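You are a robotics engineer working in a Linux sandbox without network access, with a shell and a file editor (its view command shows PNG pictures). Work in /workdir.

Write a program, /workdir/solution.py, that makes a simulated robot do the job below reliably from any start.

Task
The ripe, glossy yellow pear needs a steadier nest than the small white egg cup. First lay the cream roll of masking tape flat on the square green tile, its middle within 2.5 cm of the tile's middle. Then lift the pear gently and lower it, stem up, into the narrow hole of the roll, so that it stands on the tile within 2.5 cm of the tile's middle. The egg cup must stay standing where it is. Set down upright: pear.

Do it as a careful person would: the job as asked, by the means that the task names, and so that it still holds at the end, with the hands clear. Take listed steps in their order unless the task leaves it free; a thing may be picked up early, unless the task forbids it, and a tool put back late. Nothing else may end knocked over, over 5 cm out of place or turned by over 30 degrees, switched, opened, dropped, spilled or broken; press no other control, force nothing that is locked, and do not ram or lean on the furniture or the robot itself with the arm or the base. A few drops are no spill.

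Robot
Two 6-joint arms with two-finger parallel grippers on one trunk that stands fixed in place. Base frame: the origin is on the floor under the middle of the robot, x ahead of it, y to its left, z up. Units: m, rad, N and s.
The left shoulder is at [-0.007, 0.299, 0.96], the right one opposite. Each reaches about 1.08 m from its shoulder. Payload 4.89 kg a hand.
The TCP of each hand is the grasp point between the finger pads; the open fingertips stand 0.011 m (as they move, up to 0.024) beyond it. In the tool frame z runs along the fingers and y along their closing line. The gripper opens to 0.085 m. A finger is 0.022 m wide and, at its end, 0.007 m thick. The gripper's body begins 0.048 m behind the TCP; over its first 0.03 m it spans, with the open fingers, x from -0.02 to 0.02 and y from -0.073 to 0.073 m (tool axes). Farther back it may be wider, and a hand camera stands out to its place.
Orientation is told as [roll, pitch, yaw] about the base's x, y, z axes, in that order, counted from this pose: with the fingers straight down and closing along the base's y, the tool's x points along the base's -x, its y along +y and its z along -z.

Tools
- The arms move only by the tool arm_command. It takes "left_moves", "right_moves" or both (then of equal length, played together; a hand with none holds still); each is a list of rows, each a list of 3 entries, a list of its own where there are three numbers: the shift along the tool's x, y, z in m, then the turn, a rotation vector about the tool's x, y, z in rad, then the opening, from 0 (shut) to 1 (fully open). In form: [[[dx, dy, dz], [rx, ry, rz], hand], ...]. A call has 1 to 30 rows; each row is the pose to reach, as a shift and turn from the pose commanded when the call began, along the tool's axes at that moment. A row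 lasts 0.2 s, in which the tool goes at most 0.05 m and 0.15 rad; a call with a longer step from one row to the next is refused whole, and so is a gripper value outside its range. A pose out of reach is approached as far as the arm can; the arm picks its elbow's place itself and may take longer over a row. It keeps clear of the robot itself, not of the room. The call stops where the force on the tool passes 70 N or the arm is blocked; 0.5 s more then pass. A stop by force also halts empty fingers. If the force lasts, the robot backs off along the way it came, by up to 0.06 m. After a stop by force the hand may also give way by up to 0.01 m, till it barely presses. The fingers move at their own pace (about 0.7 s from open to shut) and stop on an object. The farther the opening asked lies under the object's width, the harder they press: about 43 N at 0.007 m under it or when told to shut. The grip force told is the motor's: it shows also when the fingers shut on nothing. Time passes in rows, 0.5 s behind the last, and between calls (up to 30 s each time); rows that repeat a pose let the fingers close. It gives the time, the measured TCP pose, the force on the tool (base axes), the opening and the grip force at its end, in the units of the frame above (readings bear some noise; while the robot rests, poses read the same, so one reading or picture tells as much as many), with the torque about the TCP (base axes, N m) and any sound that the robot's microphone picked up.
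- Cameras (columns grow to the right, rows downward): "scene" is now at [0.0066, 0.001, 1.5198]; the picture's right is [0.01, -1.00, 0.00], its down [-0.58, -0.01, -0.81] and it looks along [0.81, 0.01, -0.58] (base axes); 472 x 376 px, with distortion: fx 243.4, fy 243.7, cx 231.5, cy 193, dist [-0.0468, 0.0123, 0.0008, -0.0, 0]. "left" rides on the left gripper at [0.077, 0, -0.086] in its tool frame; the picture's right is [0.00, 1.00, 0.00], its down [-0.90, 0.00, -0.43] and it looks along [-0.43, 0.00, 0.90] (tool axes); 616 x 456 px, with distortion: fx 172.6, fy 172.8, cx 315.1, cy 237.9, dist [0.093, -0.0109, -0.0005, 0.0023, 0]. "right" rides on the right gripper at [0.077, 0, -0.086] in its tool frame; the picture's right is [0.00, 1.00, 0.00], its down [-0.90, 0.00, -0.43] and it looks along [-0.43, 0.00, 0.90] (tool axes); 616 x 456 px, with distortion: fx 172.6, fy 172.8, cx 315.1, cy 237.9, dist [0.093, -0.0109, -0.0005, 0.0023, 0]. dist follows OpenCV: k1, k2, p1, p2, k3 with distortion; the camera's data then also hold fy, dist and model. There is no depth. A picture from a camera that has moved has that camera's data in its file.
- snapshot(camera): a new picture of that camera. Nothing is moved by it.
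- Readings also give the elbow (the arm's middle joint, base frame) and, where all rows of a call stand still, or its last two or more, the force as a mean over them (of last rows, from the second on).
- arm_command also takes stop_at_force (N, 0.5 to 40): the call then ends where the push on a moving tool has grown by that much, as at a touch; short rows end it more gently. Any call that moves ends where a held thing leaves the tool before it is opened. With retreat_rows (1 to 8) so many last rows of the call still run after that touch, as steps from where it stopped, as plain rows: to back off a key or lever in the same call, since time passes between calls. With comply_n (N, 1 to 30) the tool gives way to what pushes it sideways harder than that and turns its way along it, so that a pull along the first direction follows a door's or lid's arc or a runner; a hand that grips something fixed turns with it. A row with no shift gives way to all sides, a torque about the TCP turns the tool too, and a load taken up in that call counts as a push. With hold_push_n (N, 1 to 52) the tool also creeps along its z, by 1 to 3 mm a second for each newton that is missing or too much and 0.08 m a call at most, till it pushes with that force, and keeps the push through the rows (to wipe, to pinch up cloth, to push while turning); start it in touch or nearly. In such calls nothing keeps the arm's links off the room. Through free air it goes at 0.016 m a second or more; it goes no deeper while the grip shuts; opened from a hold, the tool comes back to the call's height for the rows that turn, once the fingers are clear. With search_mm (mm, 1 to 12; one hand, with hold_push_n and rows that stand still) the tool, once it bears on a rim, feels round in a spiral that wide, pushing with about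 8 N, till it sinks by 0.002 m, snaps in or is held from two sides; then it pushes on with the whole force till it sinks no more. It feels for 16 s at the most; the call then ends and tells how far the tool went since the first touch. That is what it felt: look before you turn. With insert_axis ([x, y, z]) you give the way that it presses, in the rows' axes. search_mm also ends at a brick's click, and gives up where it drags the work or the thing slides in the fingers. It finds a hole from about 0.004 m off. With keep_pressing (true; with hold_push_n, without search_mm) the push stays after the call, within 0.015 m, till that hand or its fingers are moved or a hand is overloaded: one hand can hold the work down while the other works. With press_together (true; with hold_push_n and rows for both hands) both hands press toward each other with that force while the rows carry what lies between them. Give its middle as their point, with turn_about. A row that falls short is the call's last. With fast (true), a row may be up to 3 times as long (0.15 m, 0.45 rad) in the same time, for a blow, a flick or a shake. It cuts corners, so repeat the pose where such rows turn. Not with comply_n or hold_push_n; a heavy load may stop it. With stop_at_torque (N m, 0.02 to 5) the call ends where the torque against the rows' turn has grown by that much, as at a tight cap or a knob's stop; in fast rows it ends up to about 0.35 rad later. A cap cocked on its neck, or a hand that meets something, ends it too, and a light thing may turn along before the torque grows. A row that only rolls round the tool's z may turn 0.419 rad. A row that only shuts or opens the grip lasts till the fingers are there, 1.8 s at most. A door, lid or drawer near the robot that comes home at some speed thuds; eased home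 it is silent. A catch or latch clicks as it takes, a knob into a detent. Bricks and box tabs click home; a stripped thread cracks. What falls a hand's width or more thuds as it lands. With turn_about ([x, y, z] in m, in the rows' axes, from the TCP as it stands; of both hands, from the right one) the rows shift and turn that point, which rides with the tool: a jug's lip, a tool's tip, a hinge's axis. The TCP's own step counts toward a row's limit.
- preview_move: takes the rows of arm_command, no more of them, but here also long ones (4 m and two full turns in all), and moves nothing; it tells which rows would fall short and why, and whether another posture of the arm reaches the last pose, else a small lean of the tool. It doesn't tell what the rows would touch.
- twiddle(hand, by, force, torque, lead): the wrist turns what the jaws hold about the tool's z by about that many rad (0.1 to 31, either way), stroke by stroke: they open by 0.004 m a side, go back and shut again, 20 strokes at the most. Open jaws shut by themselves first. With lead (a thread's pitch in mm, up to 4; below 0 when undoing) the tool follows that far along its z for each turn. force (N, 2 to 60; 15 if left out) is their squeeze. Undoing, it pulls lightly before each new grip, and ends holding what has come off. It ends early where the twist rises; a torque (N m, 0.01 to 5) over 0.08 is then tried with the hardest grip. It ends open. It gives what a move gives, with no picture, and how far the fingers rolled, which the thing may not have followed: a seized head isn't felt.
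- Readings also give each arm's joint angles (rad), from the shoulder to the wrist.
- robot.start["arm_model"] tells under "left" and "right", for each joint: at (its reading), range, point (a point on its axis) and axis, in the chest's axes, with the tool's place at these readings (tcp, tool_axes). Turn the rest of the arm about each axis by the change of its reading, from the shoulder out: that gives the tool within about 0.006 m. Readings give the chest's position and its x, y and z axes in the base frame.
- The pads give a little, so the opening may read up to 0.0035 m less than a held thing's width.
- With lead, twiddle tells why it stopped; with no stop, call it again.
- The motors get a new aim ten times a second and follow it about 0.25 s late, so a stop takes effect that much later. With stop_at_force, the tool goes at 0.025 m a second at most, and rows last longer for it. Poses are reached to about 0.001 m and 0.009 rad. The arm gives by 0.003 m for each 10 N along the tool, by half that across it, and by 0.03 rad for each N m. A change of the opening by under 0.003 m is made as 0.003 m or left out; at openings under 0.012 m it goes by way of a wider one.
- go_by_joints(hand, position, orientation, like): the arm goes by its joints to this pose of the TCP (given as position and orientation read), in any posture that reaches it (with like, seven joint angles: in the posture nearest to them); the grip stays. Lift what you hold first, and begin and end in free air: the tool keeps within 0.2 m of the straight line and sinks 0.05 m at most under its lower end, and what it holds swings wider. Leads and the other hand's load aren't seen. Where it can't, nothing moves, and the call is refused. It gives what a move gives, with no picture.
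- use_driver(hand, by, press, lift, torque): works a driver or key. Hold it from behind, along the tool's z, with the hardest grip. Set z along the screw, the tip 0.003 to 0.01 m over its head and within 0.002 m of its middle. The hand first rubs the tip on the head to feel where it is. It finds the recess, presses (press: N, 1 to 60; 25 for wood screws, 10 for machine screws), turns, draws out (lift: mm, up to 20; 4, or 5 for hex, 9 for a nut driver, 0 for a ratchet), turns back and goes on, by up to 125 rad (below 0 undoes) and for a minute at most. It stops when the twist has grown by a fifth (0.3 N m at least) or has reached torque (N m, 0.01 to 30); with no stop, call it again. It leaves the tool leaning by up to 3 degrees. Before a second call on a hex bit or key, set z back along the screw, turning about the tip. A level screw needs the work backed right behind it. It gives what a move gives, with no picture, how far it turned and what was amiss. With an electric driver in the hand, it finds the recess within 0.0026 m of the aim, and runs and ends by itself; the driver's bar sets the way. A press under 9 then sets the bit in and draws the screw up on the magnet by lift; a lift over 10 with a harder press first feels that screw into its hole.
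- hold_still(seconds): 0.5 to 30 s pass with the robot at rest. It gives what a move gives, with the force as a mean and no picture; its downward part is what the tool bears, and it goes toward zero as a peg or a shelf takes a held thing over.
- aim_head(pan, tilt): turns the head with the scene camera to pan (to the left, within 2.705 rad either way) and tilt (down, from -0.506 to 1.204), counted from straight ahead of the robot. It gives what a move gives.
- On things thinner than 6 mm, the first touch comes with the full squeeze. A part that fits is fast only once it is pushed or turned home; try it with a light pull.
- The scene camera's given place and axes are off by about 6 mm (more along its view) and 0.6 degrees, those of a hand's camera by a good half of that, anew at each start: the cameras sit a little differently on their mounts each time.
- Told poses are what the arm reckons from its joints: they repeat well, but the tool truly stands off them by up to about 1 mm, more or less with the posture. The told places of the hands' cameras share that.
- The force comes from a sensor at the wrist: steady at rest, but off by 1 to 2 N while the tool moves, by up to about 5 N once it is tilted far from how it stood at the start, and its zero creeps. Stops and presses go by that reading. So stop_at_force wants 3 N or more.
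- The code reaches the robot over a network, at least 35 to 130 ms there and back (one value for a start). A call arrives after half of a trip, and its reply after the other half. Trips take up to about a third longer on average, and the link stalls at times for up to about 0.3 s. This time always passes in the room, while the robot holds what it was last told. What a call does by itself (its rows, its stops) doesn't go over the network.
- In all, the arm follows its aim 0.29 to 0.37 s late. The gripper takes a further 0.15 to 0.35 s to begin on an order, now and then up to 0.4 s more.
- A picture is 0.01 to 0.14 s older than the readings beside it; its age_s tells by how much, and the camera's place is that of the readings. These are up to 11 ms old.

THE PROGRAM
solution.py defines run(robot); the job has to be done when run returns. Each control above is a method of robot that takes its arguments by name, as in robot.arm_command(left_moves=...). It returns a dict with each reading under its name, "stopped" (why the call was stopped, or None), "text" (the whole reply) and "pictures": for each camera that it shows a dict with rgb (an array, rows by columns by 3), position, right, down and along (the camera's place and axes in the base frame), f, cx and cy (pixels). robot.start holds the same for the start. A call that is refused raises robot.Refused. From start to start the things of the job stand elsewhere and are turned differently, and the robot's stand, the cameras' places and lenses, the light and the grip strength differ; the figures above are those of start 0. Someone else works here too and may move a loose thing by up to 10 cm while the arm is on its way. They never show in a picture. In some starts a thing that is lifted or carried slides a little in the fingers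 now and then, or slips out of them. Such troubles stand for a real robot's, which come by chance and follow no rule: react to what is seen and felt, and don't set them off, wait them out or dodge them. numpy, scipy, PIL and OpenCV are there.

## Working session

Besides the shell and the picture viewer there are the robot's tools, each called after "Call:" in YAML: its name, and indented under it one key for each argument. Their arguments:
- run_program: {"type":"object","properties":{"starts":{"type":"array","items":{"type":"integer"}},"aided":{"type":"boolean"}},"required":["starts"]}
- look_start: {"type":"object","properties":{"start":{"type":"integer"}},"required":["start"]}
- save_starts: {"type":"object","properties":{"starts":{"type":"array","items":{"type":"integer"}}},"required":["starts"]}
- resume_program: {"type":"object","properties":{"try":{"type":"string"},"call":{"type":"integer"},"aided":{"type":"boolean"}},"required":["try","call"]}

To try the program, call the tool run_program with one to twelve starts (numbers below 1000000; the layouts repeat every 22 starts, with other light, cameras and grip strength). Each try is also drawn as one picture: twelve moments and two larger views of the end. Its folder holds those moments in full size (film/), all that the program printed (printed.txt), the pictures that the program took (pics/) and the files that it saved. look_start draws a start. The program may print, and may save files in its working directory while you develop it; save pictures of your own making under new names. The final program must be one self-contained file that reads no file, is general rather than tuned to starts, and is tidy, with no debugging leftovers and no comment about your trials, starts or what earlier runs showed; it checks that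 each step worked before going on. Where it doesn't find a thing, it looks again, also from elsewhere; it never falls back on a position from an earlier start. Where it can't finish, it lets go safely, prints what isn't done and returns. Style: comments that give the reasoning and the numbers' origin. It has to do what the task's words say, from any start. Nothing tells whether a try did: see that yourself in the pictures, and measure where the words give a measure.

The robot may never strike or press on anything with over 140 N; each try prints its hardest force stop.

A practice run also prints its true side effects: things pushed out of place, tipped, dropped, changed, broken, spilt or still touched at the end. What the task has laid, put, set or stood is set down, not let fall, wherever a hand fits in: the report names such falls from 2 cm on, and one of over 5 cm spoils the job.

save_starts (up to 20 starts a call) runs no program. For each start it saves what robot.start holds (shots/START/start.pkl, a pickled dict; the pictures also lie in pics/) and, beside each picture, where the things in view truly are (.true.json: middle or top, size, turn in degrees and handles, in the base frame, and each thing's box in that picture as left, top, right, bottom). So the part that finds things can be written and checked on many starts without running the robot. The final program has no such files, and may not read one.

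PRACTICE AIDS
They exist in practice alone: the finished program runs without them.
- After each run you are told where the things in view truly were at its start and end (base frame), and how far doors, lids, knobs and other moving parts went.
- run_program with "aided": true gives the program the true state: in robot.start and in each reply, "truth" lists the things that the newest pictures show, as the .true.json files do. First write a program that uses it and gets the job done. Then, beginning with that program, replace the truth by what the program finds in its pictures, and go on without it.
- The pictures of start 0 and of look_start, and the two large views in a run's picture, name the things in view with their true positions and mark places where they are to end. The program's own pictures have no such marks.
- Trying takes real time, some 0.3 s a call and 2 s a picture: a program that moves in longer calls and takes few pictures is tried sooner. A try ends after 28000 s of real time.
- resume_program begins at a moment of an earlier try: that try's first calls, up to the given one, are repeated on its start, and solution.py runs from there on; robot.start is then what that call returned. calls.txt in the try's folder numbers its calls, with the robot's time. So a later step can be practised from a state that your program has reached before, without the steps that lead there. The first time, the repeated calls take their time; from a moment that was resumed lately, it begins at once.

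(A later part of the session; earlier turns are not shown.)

```bash
cd /workdir/dev; cat -n p3_job.py | sed -n 1,330p
```

```text
     1	
     2	
     3	# ---------------------------------------------------------------- holds
     4	
     5	# A hold tells how one thing is handled. `seat` is the height of the thing's middle above its
     6	# target's once it is down, `carry` that of its underside above the worktop on the way, and
     7	# `widths` what the jaws may read with it between them. `body` covers it with spheres, the
     8	# widest part first. `grips` gives (cost, tool in the thing's frame), and `takings` gives
     9	# (cost, tool in the base frame) for one of them.
    10	
    11	def spun(pose, grip):
    12	    """A round thing can be held from any side: the tool's poses for the sides the wrist likes."""
    13	    facing = angles(grip.axes)[0]
    14	    return [pose @ Pose(np.zeros(3), turn(UP * (yaw - facing))) @ grip
    15	            for yaw in np.linspace(-1.5, 1.5, 31)]
    16	
    17	
    18	class Hold:
    19	    @staticmethod
    20	    def takings(pose, grip):
    21	        return [(0.0, tool) for tool in spun(pose, grip)]
    22	
    23	
    24	class RollHold(Hold):
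    25	    """The roll is wider than the jaws open, so it is pinched by its wall from above."""
    26	    thing, target = Roll, Tile
    27	    seat, carry = (Tile.height + Roll.height) / 2, 0.066     # clears low things by the sink
    28	    opening, widths, press = 0.045, (0.008, 0.026), 6.0
    29	    body = np.array([(0.03 * np.cos(a), 0.03 * np.sin(a), 0, 0.025) for a in np.arange(8) * np.pi / 4])
    30	    widest = np.zeros(3)
    31	
    32	    @staticmethod
    33	    def grips():
    34	        """Leaning adds reach, but lets the roll swing."""
    35	        wall = (Roll.radius + Roll.hole) / 2 - 0.001
    36	        return [(3 * lean, Pose(np.array([0, side * wall, 0.016]), attitude(0, lean)))
    37	                for lean in (0, 0.1, 0.2, 0.3, 0.45, 0.6) for side in (-1, 1)]
    38	
    39	    @staticmethod
    40	    def backed_off(tool):
    41	        return tool.shifted(UP * 0.065)
    42	
    43	    @staticmethod
    44	    def squeeze(arm):
    45	        arm.grip(0)
    46	
    47	    @staticmethod
    48	    def tighten(arm, force):
    49	        """Told to shut, the jaws follow the wall by themselves."""
    50	
    51	    @staticmethod
    52	    def release(arm):
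    53	        arm.grip(0.04)
    54	
    55	
    56	class PearHold(Hold):
    57	    """The pear is taken at a slant, as the palm has no room for its neck. The smooth, tapering
    58	    neck gives no hold, so the pads' lowest corners reach past the widest part of the belly."""
    59	    thing, target = Pear, Roll
    60	    seat, carry = (Pear.height - Roll.height) / 2, 0.080     # 2 cm over the rims of cup and roll
    61	    opening, widths, press = FULL_OPENING, (0.050, 0.072), 3.5
    62	    body = np.array([(0, 0, Pear.belly, Pear.radius), (0, 0, 0.035, 0.018)])
    63	    widest = UP * Pear.belly
    64	
    65	    @classmethod
    66	    def grips(cls):
    67	        # Each millimetre past the belly is one more that the pear has to slide in the hole.
    68	        corner = cls.widest - UP * 0.004
    69	        return [(2 * (lean - 0.75), Pose(corner - attitude(0, lean) @ PAD_CORNER, attitude(0, lean)))
    70	                for lean in (0.75, 0.85, 0.95, 1.05)]
    71	
    72	    @staticmethod
    73	    def backed_off(tool):
    74	        return tool.shifted(-0.075 * tool.axes[:, 2])
    75	
    76	    @classmethod
    77	    def squeeze(cls, arm):
    78	        """Close to a light hold, far short of shut. Pear and pads give 6 mm under it, and the
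    79	        jaws hunt if asked for an opening within that give, so the second step goes past it."""
    80	        arm.grip(0.074)
    81	        arm.grip(0.0565)
    82	        cls.tighten(arm, 15)
    83	
    84	    @staticmethod
    85	    def tighten(arm, force):
    86	        """Close by the smallest steps that the jaws make; each adds up to 12 N."""
    87	        while arm.read("gripper_force") < force and arm.opening > 0.048:
    88	            arm.grip(arm.opening - GRIP_STEP)
    89	
    90	    @staticmethod
    91	    def release(arm):
    92	        """The fingers don't fit into the hole beside the pear. With their tips at the rim they
    93	        ease off, so that it slides the last of the way down between the pads. They rise a
    94	        little before they open wide, or they would brush the roll along."""
    95	        while arm.read("gripper_force") > 2 and arm.opening < 0.07:
    96	            arm.grip(arm.opening + GRIP_STEP)
    97	        arm.play([arm.aim.shifted(UP * 0.005)])
    98	        arm.grip(0.079)
    99	
   100	
   101	class FallenPearHold(PearHold):
   102	    """A pear that lies on the worktop is taken from its stem's side, and stands up as the hand
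   103	    swings forward. Where the hand can't get round that far, it takes the pear as if its axis
   104	    were up to 0.75 rad off: so far it can lean in the hole, and it is set upright there."""
   105	
   106	    @classmethod
   107	    def takings(cls, pose, grip):
   108	        heading = np.arctan2(pose.axes[1, 2], pose.axes[0, 2])
   109	        for yaw, short in product(np.linspace(-3, 3, 41), (0, 0.25, 0.5, 0.7)):
   110	            axes = turn(UP * yaw) @ turn([0, pose.tilt - short, 0])
   111	            off = np.arccos(np.clip(axes[:, 2] @ pose.axes[:, 2], -1, 1))
   112	            if off < 0.75 and np.cos(yaw - heading) > 0.8:
   113	                yield 6 * off, Pose(pose.point(cls.widest) - axes @ cls.widest, axes) @ grip
   114	
   115	
   116	@dataclass
   117	class Load:
   118	    """A thing in a hand: its pose in the tool's frame, and the tool's pose when it was taken."""
   119	    arm: Arm
   120	    hold: type
   121	    held: Pose
   122	    taken: Pose
   123	
   124	    @property
   125	    def pose(self):
   126	        return self.arm.aim @ self.held
   127	
   128	    def gripped(self):
   129	        """Take up any slack that a slide has left, and tell whether the thing is still there."""
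   130	        self.hold.tighten(self.arm, 10)
   131	        low, high = self.hold.widths
   132	        return low < self.arm.read("width") < high and self.arm.read("gripper_force") > 3
   133	
   134	    def check(self):
   135	        if not self.gripped():
   136	            raise Setback(f"the {self.hold.thing.name} has slipped out of the hand")
   137	
   138	    def look(self):
   139	        """The hand's picture. The roll may have swung or slid, so its seat is measured anew.
   140	        The pear's tip is hidden by the palm, and a slide shows in the jaws' readings instead."""
   141	        view = self.arm.look()
   142	        if self.hold.thing is Roll:
   143	            seen, share = track(view, Roll, self.pose, (0.005, 0.005, 0.15))
   144	            if share > 0.4:
   145	                self.held = self.arm.aim.inverse() @ seen
   146	        return view
   147	
   148	
   149	def standing(pear):
   150	    """The pear's neck is crooked by 4 degrees, and it settles in the cup towards that side.
   151	    So its base's axis is that much nearer to the vertical than the outline's."""
   152	    lean = rotvec(tipping(pear.axes[:, 2]))
   153	    return Pose(pear.at, turn(lean * max(1 - 0.07 / max(pear.tilt, 1e-6), 0)))
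   154	
   155	
   156	# ---------------------------------------------------------------- the job
   157	
   158	class Job:
   159	    def __init__(self, robot):
   160	        self.robot = robot
   161	        self.arms = [Arm(robot, "left"), Arm(robot, "right")]
   162	        self.poses = {}                               # each thing's pose as last seen
   163	        self.worktop, self.worktop_doubt = 0.9, 0.04  # a usual worktop, until it is measured
   164	        self.cup, self.pear_taken = None, False
   165	        self.load = None
   166	        self.undone = "the roll isn't on the tile, and the pear isn't in it"
   167	
   168	    # -- planning
   169	
   170	    def posts(self, *ignored):
   171	        posts = [] if self.cup is None else [Post(self.cup, 0.027)]
   172	        if Roll in self.poses and Roll not in ignored:
   173	            posts.append(Post(self.poses[Roll].at + UP * Roll.height / 2, Roll.radius))
   174	        if Pear in self.poses and Pear not in ignored:
   175	            # Its stem ends 0.065 m from its middle.
   176	            pear = self.poses[Pear]
   177	            posts.append(Post(pear.at + UP * 0.065, max(Pear.radius + 0.005, 0.065 * np.sin(pear.tilt))))
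   178	        return posts
   179	
   180	    def room(self, arm, tool, opening, floor):
   181	        """The gap that the arm and its load would keep from everything; -1 if out of reach."""
   182	        spheres, spare = arm.limbs(tool, opening)
   183	        if self.load and self.load.arm is arm:
   184	            body = self.load.hold.body
   185	            spheres = np.vstack([spheres, np.c_[(tool @ self.load.held).point(body[:, :3]), body[:, 3]]])
   186	        return clearance(spheres, self.posts(), self.worktop + floor) if spare > 0 else -1.0
   187	
   188	    def strain(self, arm, tool, opening, touched):
   189	        """What it costs to work at this pose, for a twisted wrist, little room and a stretched
   190	        arm. The fingers are meant to come close to the `touched` things and to the worktop."""
   191	        spheres, spare = arm.limbs(tool, opening)
   192	        spare = min(spare, arm.limbs(tool.shifted(UP * 0.04), opening)[1])
   193	        gap = min(clearance(spheres[:4], self.posts(*touched), self.worktop - 0.02),
   194	                  clearance(spheres[4:], self.posts(touched[0]), self.worktop))
   195	        twist = angles(tool.axes)[0] - arm.bearing(tool.at)
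   196	        if spare <= 0 or gap < 0.004 or abs(twist) > WRIST_TWIST:
   197	            return np.inf
   198	        return 0.1 * twist ** 2 + 40 * max(0.025 - gap, 0) + 10 * max(0.02 - spare, 0)
   199	
   200	    def goal(self, hold):
   201	        return Pose(self.poses[hold.target].at + UP * hold.seat, np.eye(3))
   202	
   203	    def placing(self, arm, hold, grip):
   204	        """The cost and the tool's pose of the easiest way to hold the thing at its goal."""
   205	        return cheapest((self.strain(arm, tool, hold.opening, (hold.thing, hold.target)), tool)
   206	                        for tool in spun(self.goal(hold), grip))
   207	
   208	    def plan(self, hold, arms):
   209	        """The arm and the grip that suit both the thing and its goal, and where to take it."""
   210	        best = (np.inf, None, None, None)
   211	        for arm, (cost, grip) in product(arms, hold.grips()):
   212	            if cost < best[0]:
   213	                cost += self.placing(arm, hold, grip)[0]
   214	            if cost < best[0]:
   215	                best = cheapest([best] + [
   216	                    (cost + more + self.strain(arm, tool, hold.opening, (hold.thing,)), arm, grip, tool)
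   217	                    for more, tool in hold.takings(self.poses[hold.thing], grip)])
   218	        if best[0] == np.inf:
   219	            raise Setback(f"no hand can bring the {hold.thing.name} to the {hold.target.name}")
   220	        return best[1:]
   221	
   222	    def route(self, arm, end):
   223	        """Waypoints to `end`: straight if that is clear, else over the top. Unknown low things
   224	        are passed with 6 cm between them and the worktop, or as much as the two ends keep."""
   225	        def room(pose):
   226	            return self.room(arm, pose, arm.opening, 0.048)
   227	
   228	        start = arm.aim
   229	        needed = min(0.012, room(start), room(end)) - 0.003
   230	        for height in min(start.at[2], end.at[2]) + np.r_[0, 0.02:0.3:0.03]:
   231	            via = [pose.shifted(UP * (height - pose.at[2])) for pose in (start, end) if pose.at[2] < height]
   232	            stops = [start, *via, end]
   233	            if all(room(pose) >= needed for a, b in zip(stops, stops[1:])
   234	                   for pose in between(a, b, 0.02, eased=False)):
   235	                return stops[1:]
   236	        raise Setback(f"the {arm.side} arm has no clear way")
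   237	
   238	    def go(self, arm, end):
   239	        for other in self.arms:
   240	            if other is not arm:
   241	                self.park(other)
   242	        arm.move(*self.route(arm, end), pace=0.03 if self.load else 0.045)
   243	
   244	    def park(self, arm):
   245	        """High up and well to the side, out of the head's view of the worktop."""
   246	        rest = Pose(arm.shoulder + (0.34, 0.06 * arm.sign, 0.26), attitude(0, 0))
   247	        if np.linalg.norm(arm.aim.at - rest.at) > 0.02:
   248	            arm.move(*self.route(arm, rest))
   249	
   250	    def nearest_arm(self, thing):
   251	        return min(self.arms, key=lambda arm: apart(arm.shoulder, self.poses[thing].at))
   252	
   253	    # -- looking
   254	
   255	    def look_at(self, arm, point, swing=0.0, lean=0.0, distance=0.17):
   256	        """A hand's picture of a point, from as near the asked viewpoint as is free; None if none is."""
   257	        for more, back in sorted(product((0, 0.2, 0.4, 0.6, 0.8), (0, 0.03, 0.06, 0.1)),
   258	                                 key=lambda change: change[0] + 5 * change[1]):
   259	            axes = attitude(np.clip(arm.bearing(point) + swing, -1.5, 1.5), min(lean + more, 1.0))
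   260	            # 4.5 cm to the camera's side of the fingers, the point shows in the picture's middle.
   261	            tool = Pose(point - axes @ (0.045, 0, distance + back), axes)
   262	            if self.room(arm, tool, FULL_OPENING, 0.04) > 0.025:
   263	                self.go(arm, tool)
   264	                return arm.look()
   265	        return None
   266	
   267	    def levels(self, thing):
   268	        """The heights, with their doubts, at which a thing's middle may be."""
   269	        levels = [(self.worktop + thing.rise, self.worktop_doubt)]
   270	        if thing is Pear and self.pear_taken:
   271	            # If it has fallen, it lies (0.026 m) or stands (0.049 m) on the worktop or the tile.
   272	            levels.append((self.worktop + 0.038, 0.015))
   273	        return levels
   274	
   275	    def see(self, view, thing):
   276	        """Find a thing in a view and note its pose. Tells whether it showed."""
   277	        nears = [self.poses.get(thing)]
   278	        if thing is Tile and Tile not in self.poses and Roll in self.poses:
   279	            nears.append(self.poses[Roll].shifted(UP * -RollHold.seat))      # it may be under the roll
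   280	        for near, (height, doubt) in product(nears, self.levels(thing)):
   281	            # 8 mm allow for the camera's own seating.
   282	            if view and (pose := detect(view, thing, height, max(doubt, 0.008), near)):
   283	                self.note(thing, pose)
   284	                return True
   285	        return False
   286	
   287	    def note(self, thing, pose):
   288	        self.poses[thing] = pose if thing is Tile else Pose(pose.at, tipping(pose.axes[:, 2]))
   289	        if thing is Pear and not self.pear_taken:
   290	            # The egg cup is 0.062 m high, and the pear's round base sits in its mouth.
   291	            self.cup = np.array([*pose.point(UP * Pear.belly)[:2], self.worktop + 0.062])
   292	
   293	    def wide_views(self):
   294	        """Ever more pictures of the worktop: by the head, then by each hand from above."""
   295	        for arm in self.arms:
   296	            self.park(arm)
   297	        for pan, tilt in ((0, 0.62), (-0.5, 0.62), (0.5, 0.62)):
   298	            self.robot.aim_head(pan=pan, tilt=tilt)
   299	            yield View(self.robot.snapshot(camera="scene")["pictures"]["scene"], np.zeros(6))
   300	        for arm, (x, y) in product(self.arms, ((0.6, 0.05), (0.6, 0.4), (0.75, 0.2))):
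   301	            self.go(arm, Pose(np.array([x, y * arm.sign, self.worktop + 0.34]), attitude(0, 0.5)))
   302	            yield arm.look()
   303	
   304	    def survey(self):
   305	        """Look from afar for the things whose places aren't known."""
   306	        views = self.wide_views()
   307	        while missing := [thing for thing in (Roll, Tile, Pear) if thing not in self.poses]:
   308	            view = next(views, None)
   309	            if view is None:
   310	                raise Setback(f"the {missing[0].name} can't be found")
   311	            for thing in missing:
   312	                self.see(view, thing)
   313	
   314	    def find(self, arm, thing):
   315	        """See a thing from close by, where it was last, or else wherever it shows from afar."""
   316	        def confirmed():
   317	            for swing in (0, -0.8, 0.8):
   318	                view = self.look_at(arm, self.poses[thing].at, swing, {Roll: 0, Tile: 0.6, Pear: 0.8}[thing])
   319	                if self.see(view, thing):
   320	                    return view
   321	            del self.poses[thing]
   322	            return None
   323	
   324	        if view := confirmed():
   325	            return view
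   326	        for wide in self.wide_views():
   327	            if self.see(wide, thing) and (view := confirmed()):
   328	                return view
   329	        raise Setback(f"the {thing.name} can't be found")
   330	
```

```bash
cd /workdir/dev; cat -n p3_job.py | sed -n 330,620p; cat p9_dev.py; cat summ.py
```

```text
   330	
   331	    def measure_nest(self, arm):
   332	        """Measure roll and tile from all round, as the roll hides most of the tile from any one side.
   333	        The first time, this also reveals the camera's seating error. That matters for the pear: it
   334	        leaves the open jaws 8 mm a side and has to be gripped to 2 mm in height."""
   335	        viewpoints = [(-0.7, 0.8, 0.14), (0, 0.8, 0.17), (0.7, 0.8, 0.14)]
   336	        if not arm.calibrated:
   337	            viewpoints = [(-1.2, 0, 0.13), *viewpoints, (1.2, 0, 0.13)]
   338	        views = [self.find(arm, Roll)]
   339	        views += [view for spot in viewpoints if (view := self.look_at(arm, self.poses[Roll].at, *spot))]
   340	        if not any(self.see(view, Tile) for view in views[::-1]):
   341	            del self.poses[Tile]
   342	            raise Setback("the tile doesn't show by the roll")
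   343	        mount = arm.mount.copy()
   344	        sightings = [Sighting(thing, self.poses[thing], (0.02, 0.02, thing.wobble), views)
   345	                     for thing in (Roll, Tile)]
   346	        roll, tile = fit(sightings, (20, 12, 8, 5, 3, 2), None if arm.calibrated else arm.mount)
   347	        if sum(support(view, Roll, roll) > 0.5 for view in views) < max(len(views) - 1, 3):
   348	            arm.mount[:] = mount
   349	            raise Setback("the views of the roll don't agree")
   350	        self.note(Roll, roll)
   351	        self.note(Tile, tile)
   352	        arm.calibrated = True
   353	        return views
   354	
   355	    def measure_pear(self, views, guesses):
   356	        """Fit the pear to these views and note its pose if three of them bear it out."""
   357	        height, doubt = min(self.levels(Pear), key=lambda level: abs(level[0] - guesses[0].at[2]))
   358	        guesses = [guess.shifted(UP * (height - guess.at[2])) for guess in guesses]
   359	        pear, shares = agreed(Pear, guesses, (0.02, max(doubt, 0.003), 0.2), views)
   360	        if sum(share > 0.5 for share in shares) < 3:
   361	            return False
   362	        self.note(Pear, standing(pear))
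   363	        return True
   364	
   365	    def measure_neck(self, views):
   366	        """Note how the pear stands in the roll. Its belly has little play, but it may lean any way."""
   367	        belly = self.goal(PearHold).point(PearHold.widest)
   368	        leans = [(0, 0, 0)] + [(0.5 * np.cos(a), 0.5 * np.sin(a), 0) for a in np.arange(8) * np.pi / 4]
   369	        guesses = [Pose(belly - turn(lean) @ PearHold.widest, turn(lean)) for lean in leans]
   370	        neck, shares = agreed(Neck, guesses, (0.005, 0.003, 0.2), views)
   371	        if np.mean(shares) < 0.4:
   372	            del self.poses[Pear]
   373	            raise Setback("the pear doesn't show in the roll")
   374	        self.note(Pear, neck)
   375	
   376	    # -- handling
   377	
   378	    def line_up(self, hold, arm, views):
   379	        """Hover before the thing until it is seen where the hand expects it.
   380	        Gives the grip and the tool's pose for it."""
   381	        thing = hold.thing
   382	        for _ in range(3):
   383	            before, (_, grip, tool) = self.poses[thing], self.plan(hold, [arm])
   384	            self.go(arm, hold.backed_off(tool))
   385	            view = arm.look()
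   386	            if thing is Pear:
   387	                # One view leaves its lean and distance in doubt, so all of them count.
   388	                if track(view, Pear, before, (0.003, 0.003, 0.1))[1] < 0.45:
   389	                    break
   390	                self.measure_pear([*views, view], [before])
   391	            elif not self.see(view, thing):
   392	                break
   393	            if np.linalg.norm(self.poses[thing].at - before.at) < 0.015:
   394	                return grip, self.poses[thing] @ before.inverse() @ tool
   395	        raise Setback(f"the {thing.name} is no longer where it was")
   396	
   397	    def take(self, hold, arm, views=()):
   398	        """Come to the thing, see that it is between the fingers, grip it and lift it."""
   399	        thing = hold.thing
   400	        arm.grip(hold.opening)
   401	        grip, tool = self.line_up(hold, arm, views)
   402	        arm.move(hold.backed_off(tool))
   403	        touched = arm.feel(tool, 5.0, 0.004)
   404	        seen, share = track(arm.look(), thing, self.poses[thing], (0.005, 0.005, 0.01))
   405	        if touched or share < 0.35 or np.linalg.norm(seen.at - self.poses[thing].at) > 0.015:
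   406	            arm.move(hold.backed_off(arm.aim), pace=0.015)
   407	            raise Setback(f"the {thing.name} isn't clear between the fingers")
   408	        self.load = Load(arm, hold, grip.inverse(), tool)
   409	        self.pear_taken |= thing is Pear
   410	        del self.poses[thing]
   411	        hold.squeeze(arm)
   412	        # The first 5 mm show whether the grip holds, while the thing can only settle back.
   413	        for rise, pace in ((0.005, 0.002), (self.headroom(self.load.pose), 0.01)):
   414	            self.load.check()
   415	            arm.move(tool.shifted(UP * rise), pace=pace)
   416	        self.load.check()
   417	
   418	    def headroom(self, pose):
   419	        """How far above this pose the load is carried."""
   420	        hold = self.load.hold
   421	        return max(self.worktop + hold.carry + hold.thing.height / 2 - pose.at[2], 0.02)
   422	
   423	    def hover(self):
   424	        """Carry the load to above its goal, and turn it as upright as the arm's reach allows."""
   425	        arm, hold, pose = self.load.arm, self.load.hold, self.load.pose
   426	        for share in (1, 0.6, 0.3, 0):
   427	            taken_for_upright = Pose(pose.at, tipping(share * pose.axes[:, 2] + (1 - share) * UP))
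   428	            cost, tool = self.placing(arm, hold, taken_for_upright.inverse() @ arm.aim)
   429	            if cost < np.inf:
   430	                self.go(arm, tool.shifted(UP * self.headroom(self.goal(hold))))
   431	                return self.load.check()
   432	        raise Setback(f"the {arm.side} hand can't reach the place for the {hold.thing.name}")
   433	
   434	    def deliver(self):
   435	        """Carry the load over its target, look again there, and set it down."""
   436	        hold = self.load.hold
   437	        self.load.look()
   438	        for _ in range(4):
   439	            self.hover()
   440	            if not self.see(self.load.look(), hold.target):
   441	                raise Setback(f"the {hold.target.name} is no longer where it was")
   442	            if apart(self.goal(hold).at, self.poses[Tile].at) > OFF_CENTRE:
   443	                raise Setback("the roll has left the tile's middle")
   444	            if apart(self.load.pose.at, self.goal(hold).at) < 0.01:
   445	                return self.set_down()
   446	        raise Setback(f"the {hold.thing.name} can't be brought over the {hold.target.name}")
   447	
   448	    def set_down(self):
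   449	        """Lower the load until it touches, or until the fingertips are at its target's top:
   450	        further down they would wedge in the roll's hole."""
   451	        arm, hold, goal = self.load.arm, self.load.hold, self.goal(self.load.hold)
   452	        # It is the widest part that has to meet the hole, or to be centred on the tile.
   453	        shift = goal.point(hold.widest) - self.load.pose.point(hold.widest)
   454	        tool = arm.aim.shifted(shift)
   455	        top = self.poses[hold.target].at[2] + hold.target.height / 2
   456	        stop = top + 0.0005 - tool.point(PAD_CORNER)[2]
   457	        arm.move(arm.aim.shifted(shift * (1, 1, 0)), pace=0.01)
   458	        # It may have slid in the fingers, so a touch is reckoned with from 28 mm above the goal.
   459	        if arm.feel(tool.shifted(UP * max(0.028, stop + 0.005)), hold.press, 0.003):
   460	            raise Setback(f"the {hold.thing.name} met something above the {hold.target.name}")
   461	        if not arm.feel(tool.shifted(UP * max(stop, -0.015)), hold.press, 0.0015) and stop < 0:
   462	            raise Setback(f"the {hold.thing.name} found nothing to stand on")
   463	        self.load.check()
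   464	        self.poses[hold.thing] = goal
   465	        self.let_go()
   466	
   467	    def let_go(self):
   468	        arm, hold = self.load.arm, self.load.hold
   469	        hold.release(arm)
   470	        self.load = None
   471	        for _ in range(2):      # a move ends early if the thing only then leaves the fingers
   472	            if arm.play(between(arm.aim, hold.backed_off(arm.aim), 0.015)):
   473	                break
   474	
   475	    def lower(self):
   476	        """Lower the load straight down until it bears on something, and let go."""
   477	        arm, hold = self.load.arm, self.load.hold
   478	        arm.feel(arm.aim.shifted(UP * (self.worktop + 0.015 - self.load.pose.at[2])), hold.press, 0.0015)
   479	        self.let_go()
   480	
   481	    def push(self, thing, start, way):
   482	        """Push a thing along `way` with the back of the shut fingers, their tips from `start` on."""
   483	        arm = self.nearest_arm(thing)
   484	        across = np.arctan2(way[1], way[0]) + np.pi / 2
   485	        # Shut, the fingertips stand 0.024 m beyond the TCP, and each is 0.008 m thick.
   486	        poses = [Pose(start - 0.008 * unit(way) - axes[:, 2] * 0.024, axes)
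   487	                 for axes in (attitude((across + np.pi / 2) % np.pi - np.pi / 2, lean) for lean in (0, 0.3))]
   488	        cost, tool = cheapest((self.strain(arm, tool, 0, (thing, Roll)) + 0.5 * i, tool)
   489	                              for i, tool in enumerate(poses))
   490	        if cost == np.inf:
   491	            raise Setback(f"no finger can get behind the {thing.name}")
   492	        arm.grip(0)
   493	        self.go(arm, tool.shifted(UP * 0.07))
   494	        if not arm.feel(tool, 4.0, 0.003):
   495	            arm.feel(tool.shifted(way), 6.0, 0.0015)
   496	        clear = arm.aim.shifted(-0.012 * unit(way))
   497	        arm.move(clear, clear.shifted(UP * 0.07), pace=0.015)
   498	        arm.grip(FULL_OPENING)
   499	
   500	    # -- steps
   501	
   502	    def lay_roll(self):
   503	        arm = self.plan(RollHold, self.arms)[0]
   504	        view = self.find(arm, Tile)
   505	        if self.worktop_doubt > 0.006:
   506	            self.worktop, self.worktop_doubt = self.poses[Tile].at[2] - Tile.rise, 0.006
   507	        if apart(self.poses[Pear].at, self.poses[Tile].at) < 0.25:
   508	            self.see(view, Pear)
   509	        self.find(arm, Roll)
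   510	        self.take(RollHold, arm)
   511	        self.deliver()
   512	
   513	    def nest_pear(self):
   514	        arm = self.nearest_arm(Pear)
   515	        arm.grip(FULL_OPENING)
   516	        views, guesses = [self.find(arm, Pear)], [self.poses[Pear]]
   517	        for swing in (-0.6, 0.6, 0, -1.1, 1.1):
   518	            view = self.look_at(arm, self.poses[Pear].at, swing, 0.9, 0.12)
   519	            if self.see(view, Pear):
   520	                views.append(view)
   521	                guesses.append(self.poses[Pear])
   522	            if len(views) >= 3 and self.measure_pear(views, guesses):
   523	                self.take(PearHold if self.poses[Pear].tilt < 0.6 else FallenPearHold, arm, views)
   524	                return self.deliver()
   525	        raise Setback("the views of the pear don't agree")
   526	
   527	    def right_pear(self):
   528	        """Push a leaning neck upright, 22 mm above the pear's middle, where its radius is 20 mm.
   529	        The belly rolls ahead of the push to the hole's far side, which is 4 mm more."""
   530	        pear = self.poses[Pear]
   531	        lean = unit(pear.axes[:, 2] * (1, 1, 0))
   532	        end = self.goal(PearHold).at + UP * 0.022 + 0.016 * lean
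   533	        run = 0.018 + 0.065 * np.sin(pear.tilt)
   534	        self.push(Pear, end + run * lean, -run * lean)
   535	
   536	    def centre_nest(self):
   537	        """With the pear in it the roll can't be pinched, so it is slid back on the tile."""
   538	        roll = self.poses[Roll].at
   539	        off = (roll - self.poses[Tile].at) * (1, 1, 0)
   540	        self.push(Roll, roll + (Roll.radius + 0.006) * unit(off), -off - 0.006 * unit(off))
   541	
   542	    def next_step(self):
   543	        """See how far the job has come, and give the step that is due; None if none is."""
   544	        self.survey()
   545	        self.undone = "the roll isn't on the tile, and the pear isn't in it"
   546	        if apart(self.poses[Roll].at, self.poses[Tile].at) > 0.05 and not self.pear_in_roll:
   547	            return self.lay_roll
   548	        views = self.measure_nest(self.nearest_arm(Roll if self.pear_in_roll else Pear))
   549	        roll, tile = self.poses[Roll], self.poses[Tile]
   550	        if not self.pear_in_roll:
   551	            # The pear has 5 mm of play in the hole, so the empty roll is held to that much less.
   552	            if apart(roll.at, tile.at) > OFF_CENTRE - 0.005 or roll.tilt > 0.08:
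   553	                return self.lay_roll
   554	            self.worktop, self.worktop_doubt = roll.at[2] - Roll.rise - Tile.height, 0.002
   555	            self.undone = "the pear isn't in the roll"
   556	            return self.nest_pear
   557	        self.undone = "the pear isn't upright in the roll"
   558	        self.measure_neck(views[1:])
   559	        if self.poses[Pear].tilt > 0.2:         # standing on its base, its crooked neck leans by 0.1
   560	            return self.right_pear
   561	        self.undone = "the roll and the pear aren't at the tile's middle"
   562	        if max(apart(roll.at, tile.at), apart(self.poses[Pear].at, tile.at)) > OFF_CENTRE:
   563	            return self.centre_nest
   564	        self.undone = None
   565	        return None
   566	
   567	    @property
   568	    def pear_in_roll(self):
   569	        return self.pear_taken and apart(self.poses[Pear].at, self.poses[Roll].at) < 0.045
   570	
   571	    def free_hand(self):
   572	        """After a setback: put back what is still held, or open a hand that has lost its load."""
   573	        load = self.load
   574	        if load and load.gripped():
   575	            rise = self.headroom(load.taken @ load.held)
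   576	            load.arm.move(load.arm.aim.shifted(UP * max(load.taken.at[2] + rise - load.arm.aim.at[2], 0)),
   577	                          pace=0.01)
   578	            self.go(load.arm, load.taken.shifted(UP * rise))
   579	            load.check()
   580	            self.poses[load.hold.thing] = load.taken @ load.held
   581	            self.lower()
   582	        elif load:
   583	            if apart(load.pose.at, self.goal(load.hold).at) < 0.03:
   584	                self.poses[load.hold.thing] = self.goal(load.hold)     # it may have dropped into place
   585	            self.let_go()
   586	
   587	    def do(self):
   588	        # Three rounds do if nothing goes wrong; the others are for setbacks.
   589	        for _ in range(12):
   590	            try:
   591	                self.free_hand()
   592	                step = self.next_step()
   593	                if step is None:
   594	                    break
   595	                step()
   596	            except (Setback, self.robot.Refused) as setback:
   597	                print(f"Setback: {setback}.")
   598	        for step in (self.free_hand, lambda: self.load and self.lower(),
   599	                     *(partial(self.park, arm) for arm in self.arms)):
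   600	            with suppress(Setback, self.robot.Refused):
   601	                step()
   602	        print(f"Not done: {self.undone}." if self.undone else "Done: the pear stands in the roll on the tile.")
   603	
   604	
   605	def run(robot):
   606	    Job(robot).do()


# ======================= development wrapper (not part of the final program)
import pickle as _pk, traceback as _tb, builtins as _bi, sys as _sys, time as _time
_T = {}
def _log(*a):
    with open('log.txt', 'a') as f: _bi.print(*a, file=f)
def print(*a):
    _log('PRINT', *a); _bi.print(*a)
def _r(x, n=3): return np.round(np.array(x, float), n).tolist()
_NM = {'roll': 'masking tape roll', 'tile': 'wall tile', 'pear': 'pear', 'cup': 'egg cup'}
class _Proxy:
    def __init__(s, robot):
        s.r = robot; s.start = robot.start; s.Refused = robot.Refused; s.n = 0; s.k = 0; s.note(robot.start)
    def note(s, r):
        t = r.get('truth')
        if t:
            for x in (t.get('things', []) if isinstance(t, dict) else t):
                o = _T.get(x['name'])
                if x['name'] in _NM.values() and (o is None or np.linalg.norm(np.subtract(o['centre'], x['centre'])) > 0.0015 or abs(o.get('tilt', 0) - x.get('tilt', 0)) > 1):
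                    _log('      truth', x['name'], x['centre'], x.get('tilt'))
                    _T[x['name']] = x
                elif x['name'] in _NM.values(): _T[x['name']] = x
    def __getattr__(s, name):
        def call(**kw):
            f = _sys._getframe(1); st = []
            while f and len(st) < 6:
                if f.f_code.co_name not in ('play', '<listcomp>', 'run', '_run', 'do', '<module>', '<genexpr>'): st.append(f.f_code.co_name)
                if f.f_code.co_name == 'do': break
                f = f.f_back
            r = getattr(s.r, name)(**kw); s.k += 1; w = '<'.join(st[:4])
            if name == 'snapshot':
                s.n += 1; c = kw['camera']; _log(f'{s.k} snap{s.n:02d}', c, w); s.note(r)
                _pk.dump(dict(pic=r['pictures'][c], T=dict(_T), mount={a.side: a.mount.copy() for a in _JOB[0].arms}.get(c)), open(f'snap{s.n:02d}_{c}_{[x for x in st if x not in ("look","look_at","confirmed")][0]}.pkl', 'wb'))
            elif name == 'arm_command':
                h = 'left' if 'left_moves' in kw else 'right'
                _log(f"{s.k} t{r['t']:.0f} {h[0].upper()} {w} n{len(kw[h+'_moves'])}", _r(r[h+'_position']), _r(r[h+'_orientation'], 2), 'F', _r(r[h+'_wrist_force'], 1), 'w', r[h+'_width'], r[h+'_gripper_force'], (r['stopped'] or '')[:90], *[l for l in r['text'].split('\n') if 'sound' in l.lower() or 'heard' in l.lower()])
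            else: _log(s.k, name, kw)
            return r
        return call
_JOB = []
def _err(thing, pose):
    t = _T.get(_NM.get(thing.name))
    return '' if t is None or pose is None else 'err %s tilt %.0f:%s' % (_r((pose.at - t['centre']) * 1000, 1), np.degrees(pose.tilt), t.get('tilt'))
_detect, _fit, _track = detect, fit, track
_depth = [0]
def detect(view, thing, *a, **k):
    _depth[0] += 1; p = _detect(view, thing, *a, **k); _depth[0] -= 1
    _log('      detect', thing.__name__, None if p is None else (_r(p.at), round(float(support(view, thing, p)), 2)), _err(thing, p)); return p
def fit(sightings, *a, **k):
    ps = _fit(sightings, *a, **k)
    if not _depth[0]:
        for s, p in zip(sightings, ps): _log('      fit', s.thing.__name__, _r(p.at), _r([support(v, s.thing, p) for v in s.views], 2), _err(s.thing, p))
    return ps
FAULT = None
_once = set()
def _fault(job):
    """Deliberate mishaps, to practise the recoveries."""
    hover, set_down, deliver = Job.hover, Job.set_down, Job.deliver
    rng = np.random.default_rng(int(abs(job.robot.start['left_position'][0]) * 1e5) + int(job.robot.start['pictures']['scene']['rgb'].sum() % 1000))
    def first(tag):
        if tag in _once: return False
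        _once.add(tag); return True
    def bad_deliver(self):
        arm, pear = self.load.arm, self.load.hold.thing is Pear
        if FAULT == ('drop' if pear else 'droproll') and first('d'):
            to = self.goal(self.load.hold).at - self.load.pose.at; to[2] = 0
            arm.move(arm.aim.shifted(to * rng.uniform(0.3, 0.7)), pace=0.03)
            _log('FAULT drop'); keep = arm.opening; arm.grip(0.08); arm.grip(keep)
            raise Setback('fault')
        if FAULT == 'back' and first('b' + str(pear)):
            self.hover(); raise Setback('fault')
        return deliver(self)
    def bad_set_down(self):
        arm = self.load.arm
        if self.load.hold.thing is Pear and FAULT == 'lean' and first('l'):
            a = rng.uniform(0, 2 * np.pi); R = turn(np.array([np.cos(a), 0.5 * np.sin(a), 0]) * rng.uniform(0.0, 0.1) + arm.aim.axes[:, 1] * rng.choice([0.35, 0.6]))
            b = self.load.pose.point(PearHold.widest)
            arm.move(Pose(b + R @ (arm.aim.at - b), R @ arm.aim.axes), pace=0.01); _log('FAULT lean')
            self.load.held = arm.aim.inverse() @ Pose(b - PearHold.widest, np.eye(3))
        set_down(self)
        if self.pear_taken and FAULT == 'shove' and first('s'):
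            a = rng.uniform(0, 2 * np.pi); off = np.array([np.cos(a), np.sin(a), 0]); _log('FAULT shove', off)
            self.push(Roll, self.poses[Roll].at + (Roll.radius + 0.006) * off, -0.034 * off)
    Job.deliver, Job.set_down = bad_deliver, bad_set_down
def run(robot):
    t0 = _time.process_time()
    job = Job(_Proxy(robot)); _JOB[:] = [job]
    if FAULT: _fault(job)
    try: job.do()
    except Exception: _log(_tb.format_exc()); _bi.print(_tb.format_exc()[-600:])
    _log('cpu', round(_time.process_time() - t0, 1), 'mounts', [_r(a.mount * 1000, 1) for a in job.arms])
import sys,glob,re,numpy as np
for d in sorted(glob.glob(f'/workdir/runs/{sys.argv[1]}_start*'),key=lambda x:int(x.split('start')[-1])):
    L=open(d+'/log.txt').read().split('\n'); o=[]
    for i,l in enumerate(L):
        if 'PRINT' in l and 'Done' not in l: o.append('!'+l[6:60])
        if 'Traceback' in l: o.append('!!CRASH')
        if 'left the tool' in l and 'PRINT' not in l: o.append('!left:'+l.split()[0])
        if 'fit Pear' in l and i+1<len(L) and 'move<take' in L[i+1]: o.append('pear'+l[l.find('err')+3 if 'err' in l else len(l):].replace(', ',','))
        if 'squeeze<take<nest' in l and 'squeeze' not in L[i+1]: o.append('grip'+l[l.index(' w ')+2:].rstrip())
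        if 'release<set_down' in l and 'release' not in L[i-1]:
            p=L[i-1]; m=re.findall(r'\[([^\]]*)\]',p); o.append('dn'+m[0].split(',')[2]+p[p.index(' w ')+2:].split(' stopped')[0])
        if 'look<deliver<nest' in l:
            f=[x for x in L[i+1:i+5] if 'fit Pear' in x]
            if f: o.append('h'+f[0][f[0].index('tilt')+4:])
        if 'fit Neck' in l: o.append('neck'+l[l.index('] [')+1:].replace(', ',','))
    print(d.split('start')[-1],'|'.join(o))
```

```bash
cd /workdir/runs; ls -d 025*; for s in 43 44; do echo == $s; grep -n "FAULT" -A70 025_start$s/log.txt | grep -v "move<go\|snap" | cut -c1-200 | head -70; done
```

```text
025_start42
025_start43
025_start44
025_start45
== 43
93:FAULT lean
94-60 t122 R move<set_down<bad_set_down<deliver n1 [0.748, -0.04, 1.049] [0.0, -0.14, 0.3] F [0.2, 0.2, -2.8] w 0.0616 19.7 
95-61 t126 R feel<set_down<bad_set_down<deliver n15 [0.748, -0.04, 1.006] [0.0, -0.14, 0.3] F [-1.0, 0.4, -2.9] w 0.0616 19.5 
96-62 t127 R feel<set_down<bad_set_down<deliver n4 [0.748, -0.041, 1.0] [0.0, -0.14, 0.3] F [0.2, 0.4, -2.1] w 0.0616 19.8 
97-63 t129 R grip<release<let_go<set_down n1 [0.748, -0.041, 1.0] [0.0, -0.14, 0.3] F [-0.1, 0.1, -1.9] w 0.0624 11.0 
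98-64 t130 R grip<release<let_go<set_down n1 [0.748, -0.041, 1.0] [-0.0, -0.14, 0.3] F [-0.3, 0.0, -0.9] w 0.0632 0.0 
99-65 t132 R release<let_go<set_down<bad_set_down n1 [0.748, -0.041, 1.005] [-0.01, -0.14, 0.3] F [-0.9, -0.6, -1.4] w 0.0632 0.1 
100-66 t133 R grip<release<let_go<set_down n1 [0.748, -0.041, 1.005] [-0.01, -0.14, 0.3] F [-0.8, -0.4, -1.4] w 0.0792 0.1 
101-67 t135 R let_go<set_down<bad_set_down<deliver n8 [0.737, -0.043, 1.079] [-0.01, -0.14, 0.3] F [-0.4, 0.2, -1.5] w 0.0792 0.0 
104-      truth masking tape roll [0.74, -0.044, 0.955] 2
105-      truth pear [0.744, -0.045, 0.98] 16
106-      detect Roll ([0.74, -0.044, 0.955], 0.87) err [0.1, 0.1, -0.4] tilt 1:2
113-      detect Tile ([0.743, -0.043, 0.925], 0.4) err [0.9, 0.8, -1.3] tilt 1:2
114-      fit Roll [0.74, -0.044, 0.955] [0.88, 0.8, 0.82, 0.82] err [0.2, 0.2, -0.1] tilt 2:2
115-      fit Tile [0.742, -0.044, 0.926] [0.2, 0.4, 0.25, 0.4] err [0.4, 0.3, -0.3] tilt 1:2
116-      fit Neck [0.746, -0.045, 0.98] [1.0, 1.0, 0.94] err [2.0, 0.2, -0.2] tilt 20:16
117-PRINT Setback: no finger can get behind the pear.
120-      detect Roll ([0.74, -0.044, 0.955], 0.89) err [0.2, 0.1, -0.4] tilt 2:2
127-      detect Tile ([0.743, -0.043, 0.925], 0.42) err [0.8, 0.6, -1.4] tilt 1:2
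128-      fit Roll [0.74, -0.044, 0.955] [0.91, 0.8, 0.82, 0.82] err [0.3, 0.0, -0.3] tilt 2:2
129-      fit Tile [0.742, -0.044, 0.925] [0.2, 0.4, 0.22, 0.42] err [0.4, 0.1, -0.6] tilt 1:2
130-      fit Neck [0.746, -0.045, 0.98] [1.0, 0.99, 0.92] err [2.0, 0.0, -0.3] tilt 20:16
131-PRINT Setback: no finger can get behind the pear.
134-      detect Roll ([0.74, -0.044, 0.955], 0.89) err [0.2, 0.1, -0.4] tilt 1:2
141-      detect Tile ([0.743, -0.043, 0.924], 0.4) err [1.0, 0.7, -1.8] tilt 1:2
142-      fit Roll [0.74, -0.044, 0.955] [0.9, 0.8, 0.82, 0.82] err [0.2, 0.0, -0.3] tilt 2:2
143-      fit Tile [0.742, -0.044, 0.925] [0.2, 0.4, 0.22, 0.4] err [0.4, 0.1, -0.5] tilt 1:2
144-      fit Neck [0.746, -0.045, 0.98] [0.94, 1.0, 0.9] err [1.8, -0.1, -0.3] tilt 20:16
145-PRINT Setback: no finger can get behind the pear.
148-      detect Roll ([0.741, -0.044, 0.954], 0.9) err [0.6, 0.1, -0.5] tilt 1:2
155-      detect Tile ([0.743, -0.043, 0.925], 0.4) err [0.7, 0.7, -1.3] tilt 1:2
156-      fit Roll [0.74, -0.044, 0.955] [0.92, 0.79, 0.82, 0.82] err [0.3, -0.0, -0.2] tilt 2:2
157-      fit Tile [0.742, -0.044, 0.926] [0.2, 0.4, 0.28, 0.42] err [0.3, 0.1, -0.3] tilt 1:2
158-      fit Neck [0.746, -0.045, 0.98] [1.0, 1.0, 0.98] err [1.7, -0.0, -0.1] tilt 20:16
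159-PRINT Setback: no finger can get behind the pear.
162-      detect Roll ([0.74, -0.044, 0.955], 0.88) err [0.3, 0.0, -0.4] tilt 1:2
== 44
93:FAULT lean
94-60 t116 R move<set_down<bad_set_down<deliver n1 [0.696, -0.193, 1.049] [-0.09, -0.42, 0.15] F [0.3, 0.9, -1.8] w 0.0614 19.4 
95-61 t119 R feel<set_down<bad_set_down<deliver n15 [0.696, -0.194, 1.005] [-0.09, -0.42, 0.15] F [0.8, 1.0, -1.2] w 0.0614 19.2 
96-62 t121 R feel<set_down<bad_set_down<deliver n4 [0.696, -0.194, 0.999] [-0.09, -0.42, 0.15] F [0.4, 1.0, -1.8] w 0.0614 18.7 
97-63 t122 R grip<release<let_go<set_down n1 [0.697, -0.194, 1.0] [-0.09, -0.42, 0.15] F [0.4, 0.9, 0.8] w 0.0602 0.9 stopped in row 1 (right hand): the held thing left the tool; the commanded pose is
98-64 t123 R release<let_go<set_down<bad_set_down n1 [0.697, -0.194, 1.006] [-0.09, -0.42, 0.15] F [0.5, 1.6, -0.3] w 0.0602 0.0 
99-65 t124 R grip<release<let_go<set_down n1 [0.697, -0.194, 1.006] [-0.09, -0.42, 0.15] F [0.4, 1.4, -0.8] w 0.0787 0.1 
100-66 t127 R let_go<set_down<bad_set_down<deliver n8 [0.666, -0.192, 1.074] [-0.09, -0.42, 0.15] F [0.7, 1.1, -0.4] w 0.0794 0.0 
103-      truth pear [0.706, -0.195, 0.979] 40
104-      detect Roll ([0.695, -0.195, 0.954], 0.87) err [-1.0, -0.2, 0.6] tilt 1:0
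111-      detect Tile ([0.697, -0.194, 0.923], 0.33) err [-0.6, 0.0, -0.8] tilt 0:0
112-      fit Roll [0.696, -0.195, 0.953] [0.87, 0.71, 0.79, 0.72] err [-0.4, -0.2, -0.2] tilt 0:0
113-      fit Tile [0.698, -0.194, 0.924] [0.1, 0.3, 0.25, 0.32] err [-0.4, -0.3, -0.2] tilt 1:0
114-      fit Neck [0.703, -0.195, 0.981] [1.0, 1.0, 0.99] err [-2.7, -0.2, 1.5] tilt 38:40
115-75 t142 R grip<push<right_pear n1 [0.649, -0.247, 1.084] [-0.0, -0.8, 0.84] F [1.3, 1.5, 1.3] w 0.0 29.1 
118-78 t158 R feel<push<right_pear n24 [0.778, -0.193, 1.022] [0.0, -0.0, -1.54] F [-0.2, -0.3, -0.1] w 0.0 28.9 
119-79 t164 R feel<push<right_pear n30 [0.733, -0.194, 1.022] [0.0, -0.0, -1.54] F [0.5, 0.3, 0.2] w 0.0 28.7 
120-80 t167 R feel<push<right_pear n9 [0.719, -0.195, 1.023] [0.0, -0.0, -1.54] F [0.2, 0.3, -0.4] w 0.0 28.8 
121-81 t170 R move<push<right_pear n10 [0.731, -0.194, 1.092] [0.0, -0.0, -1.54] F [-0.5, -0.2, -0.4] w 0.0 28.8 
122-82 t172 R grip<push<right_pear n1 [0.731, -0.194, 1.092] [0.0, -0.0, -1.55] F [-0.1, -0.2, -0.5] w 0.0848 0.1 
125-      truth masking tape roll [0.684, -0.199, 0.953] 0
126-      truth pear [0.685, -0.199, 0.98] 17
127-      detect Roll ([0.683, -0.199, 0.953], 1.0) err [-0.8, -0.2, -0.3] tilt 0:0
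134-      detect Tile None 
135-      detect Tile None 
136-      detect Tile ([0.696, -0.193, 0.926], 0.17) err [-1.8, 0.6, 2.0] tilt 1:0
137-      fit Roll [0.683, -0.199, 0.953] [1.0, 0.76, 0.82, 0.78] err [-0.7, -0.2, -0.1] tilt 1:0
138-      fit Tile [0.698, -0.194, 0.924] [0.15, 0.18, 0.15, 0.15] err [-0.3, 0.2, -0.1] tilt 1:0
139-      fit Neck [0.682, -0.199, 0.981] [1.0, 0.96, 0.82] err [-3.1, -0.1, 0.6] tilt 16:17
140-91 t192 R grip<push<right_pear n1 [0.636, -0.251, 1.082] [-0.0, -0.8, 0.84] F [0.9, 1.7, 1.4] w 0.0 25.9 
142-93 t201 R feel<push<right_pear n24 [0.743, -0.208, 1.023] [0.0, 0.0, 1.42] F [-0.2, 0.2, 0.1] w 0.0 26.4 
143-94 t207 R feel<push<right_pear n25 [0.707, -0.203, 1.023] [-0.0, 0.0, 1.42] F [0.2, 0.5, -0.2] w 0.0 26.9 
144-95 t210 R move<push<right_pear n10 [0.719, -0.204, 1.092] [-0.0, 0.0, 1.42] F [-0.7, 0.1, -1.0] w 0.0 26.4 
145-96 t212 R grip<push<right_pear n1 [0.719, -0.204, 1.092] [-0.0, 0.0, 1.42] F [-0.5, 0.0, -0.6] w 0.0848 0.1 
148-      truth masking tape roll [0.678, -0.199, 0.953] 0
149-      truth pear [0.677, -0.2, 0.979] 8
150-      detect Roll ([0.678, -0.2, 0.953], 1.0) err [-0.5, -1.1, -0.2] tilt 0:0
157-      detect Tile None 
158-      detect Tile None 
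159-      detect Tile None 
160-      detect Tile ([0.697, -0.195, 0.927], 0.23) err [-1.2, -0.7, 3.3] tilt 1:0
161-      fit Roll [0.678, -0.2, 0.953] [1.0, 0.78, 0.84, 0.82] err [-0.3, -0.9, -0.1] tilt 1:0
162-      fit Tile [0.698, -0.194, 0.924] [0.22, 0.15, 0.08, 0.12] err [0.2, -0.1, -0.3] tilt 1:0
163-      fit Neck [0.674, -0.201, 0.979] [0.93, 1.0, 0.83] err [-3.2, -0.6, 0.2] tilt 7:8
```

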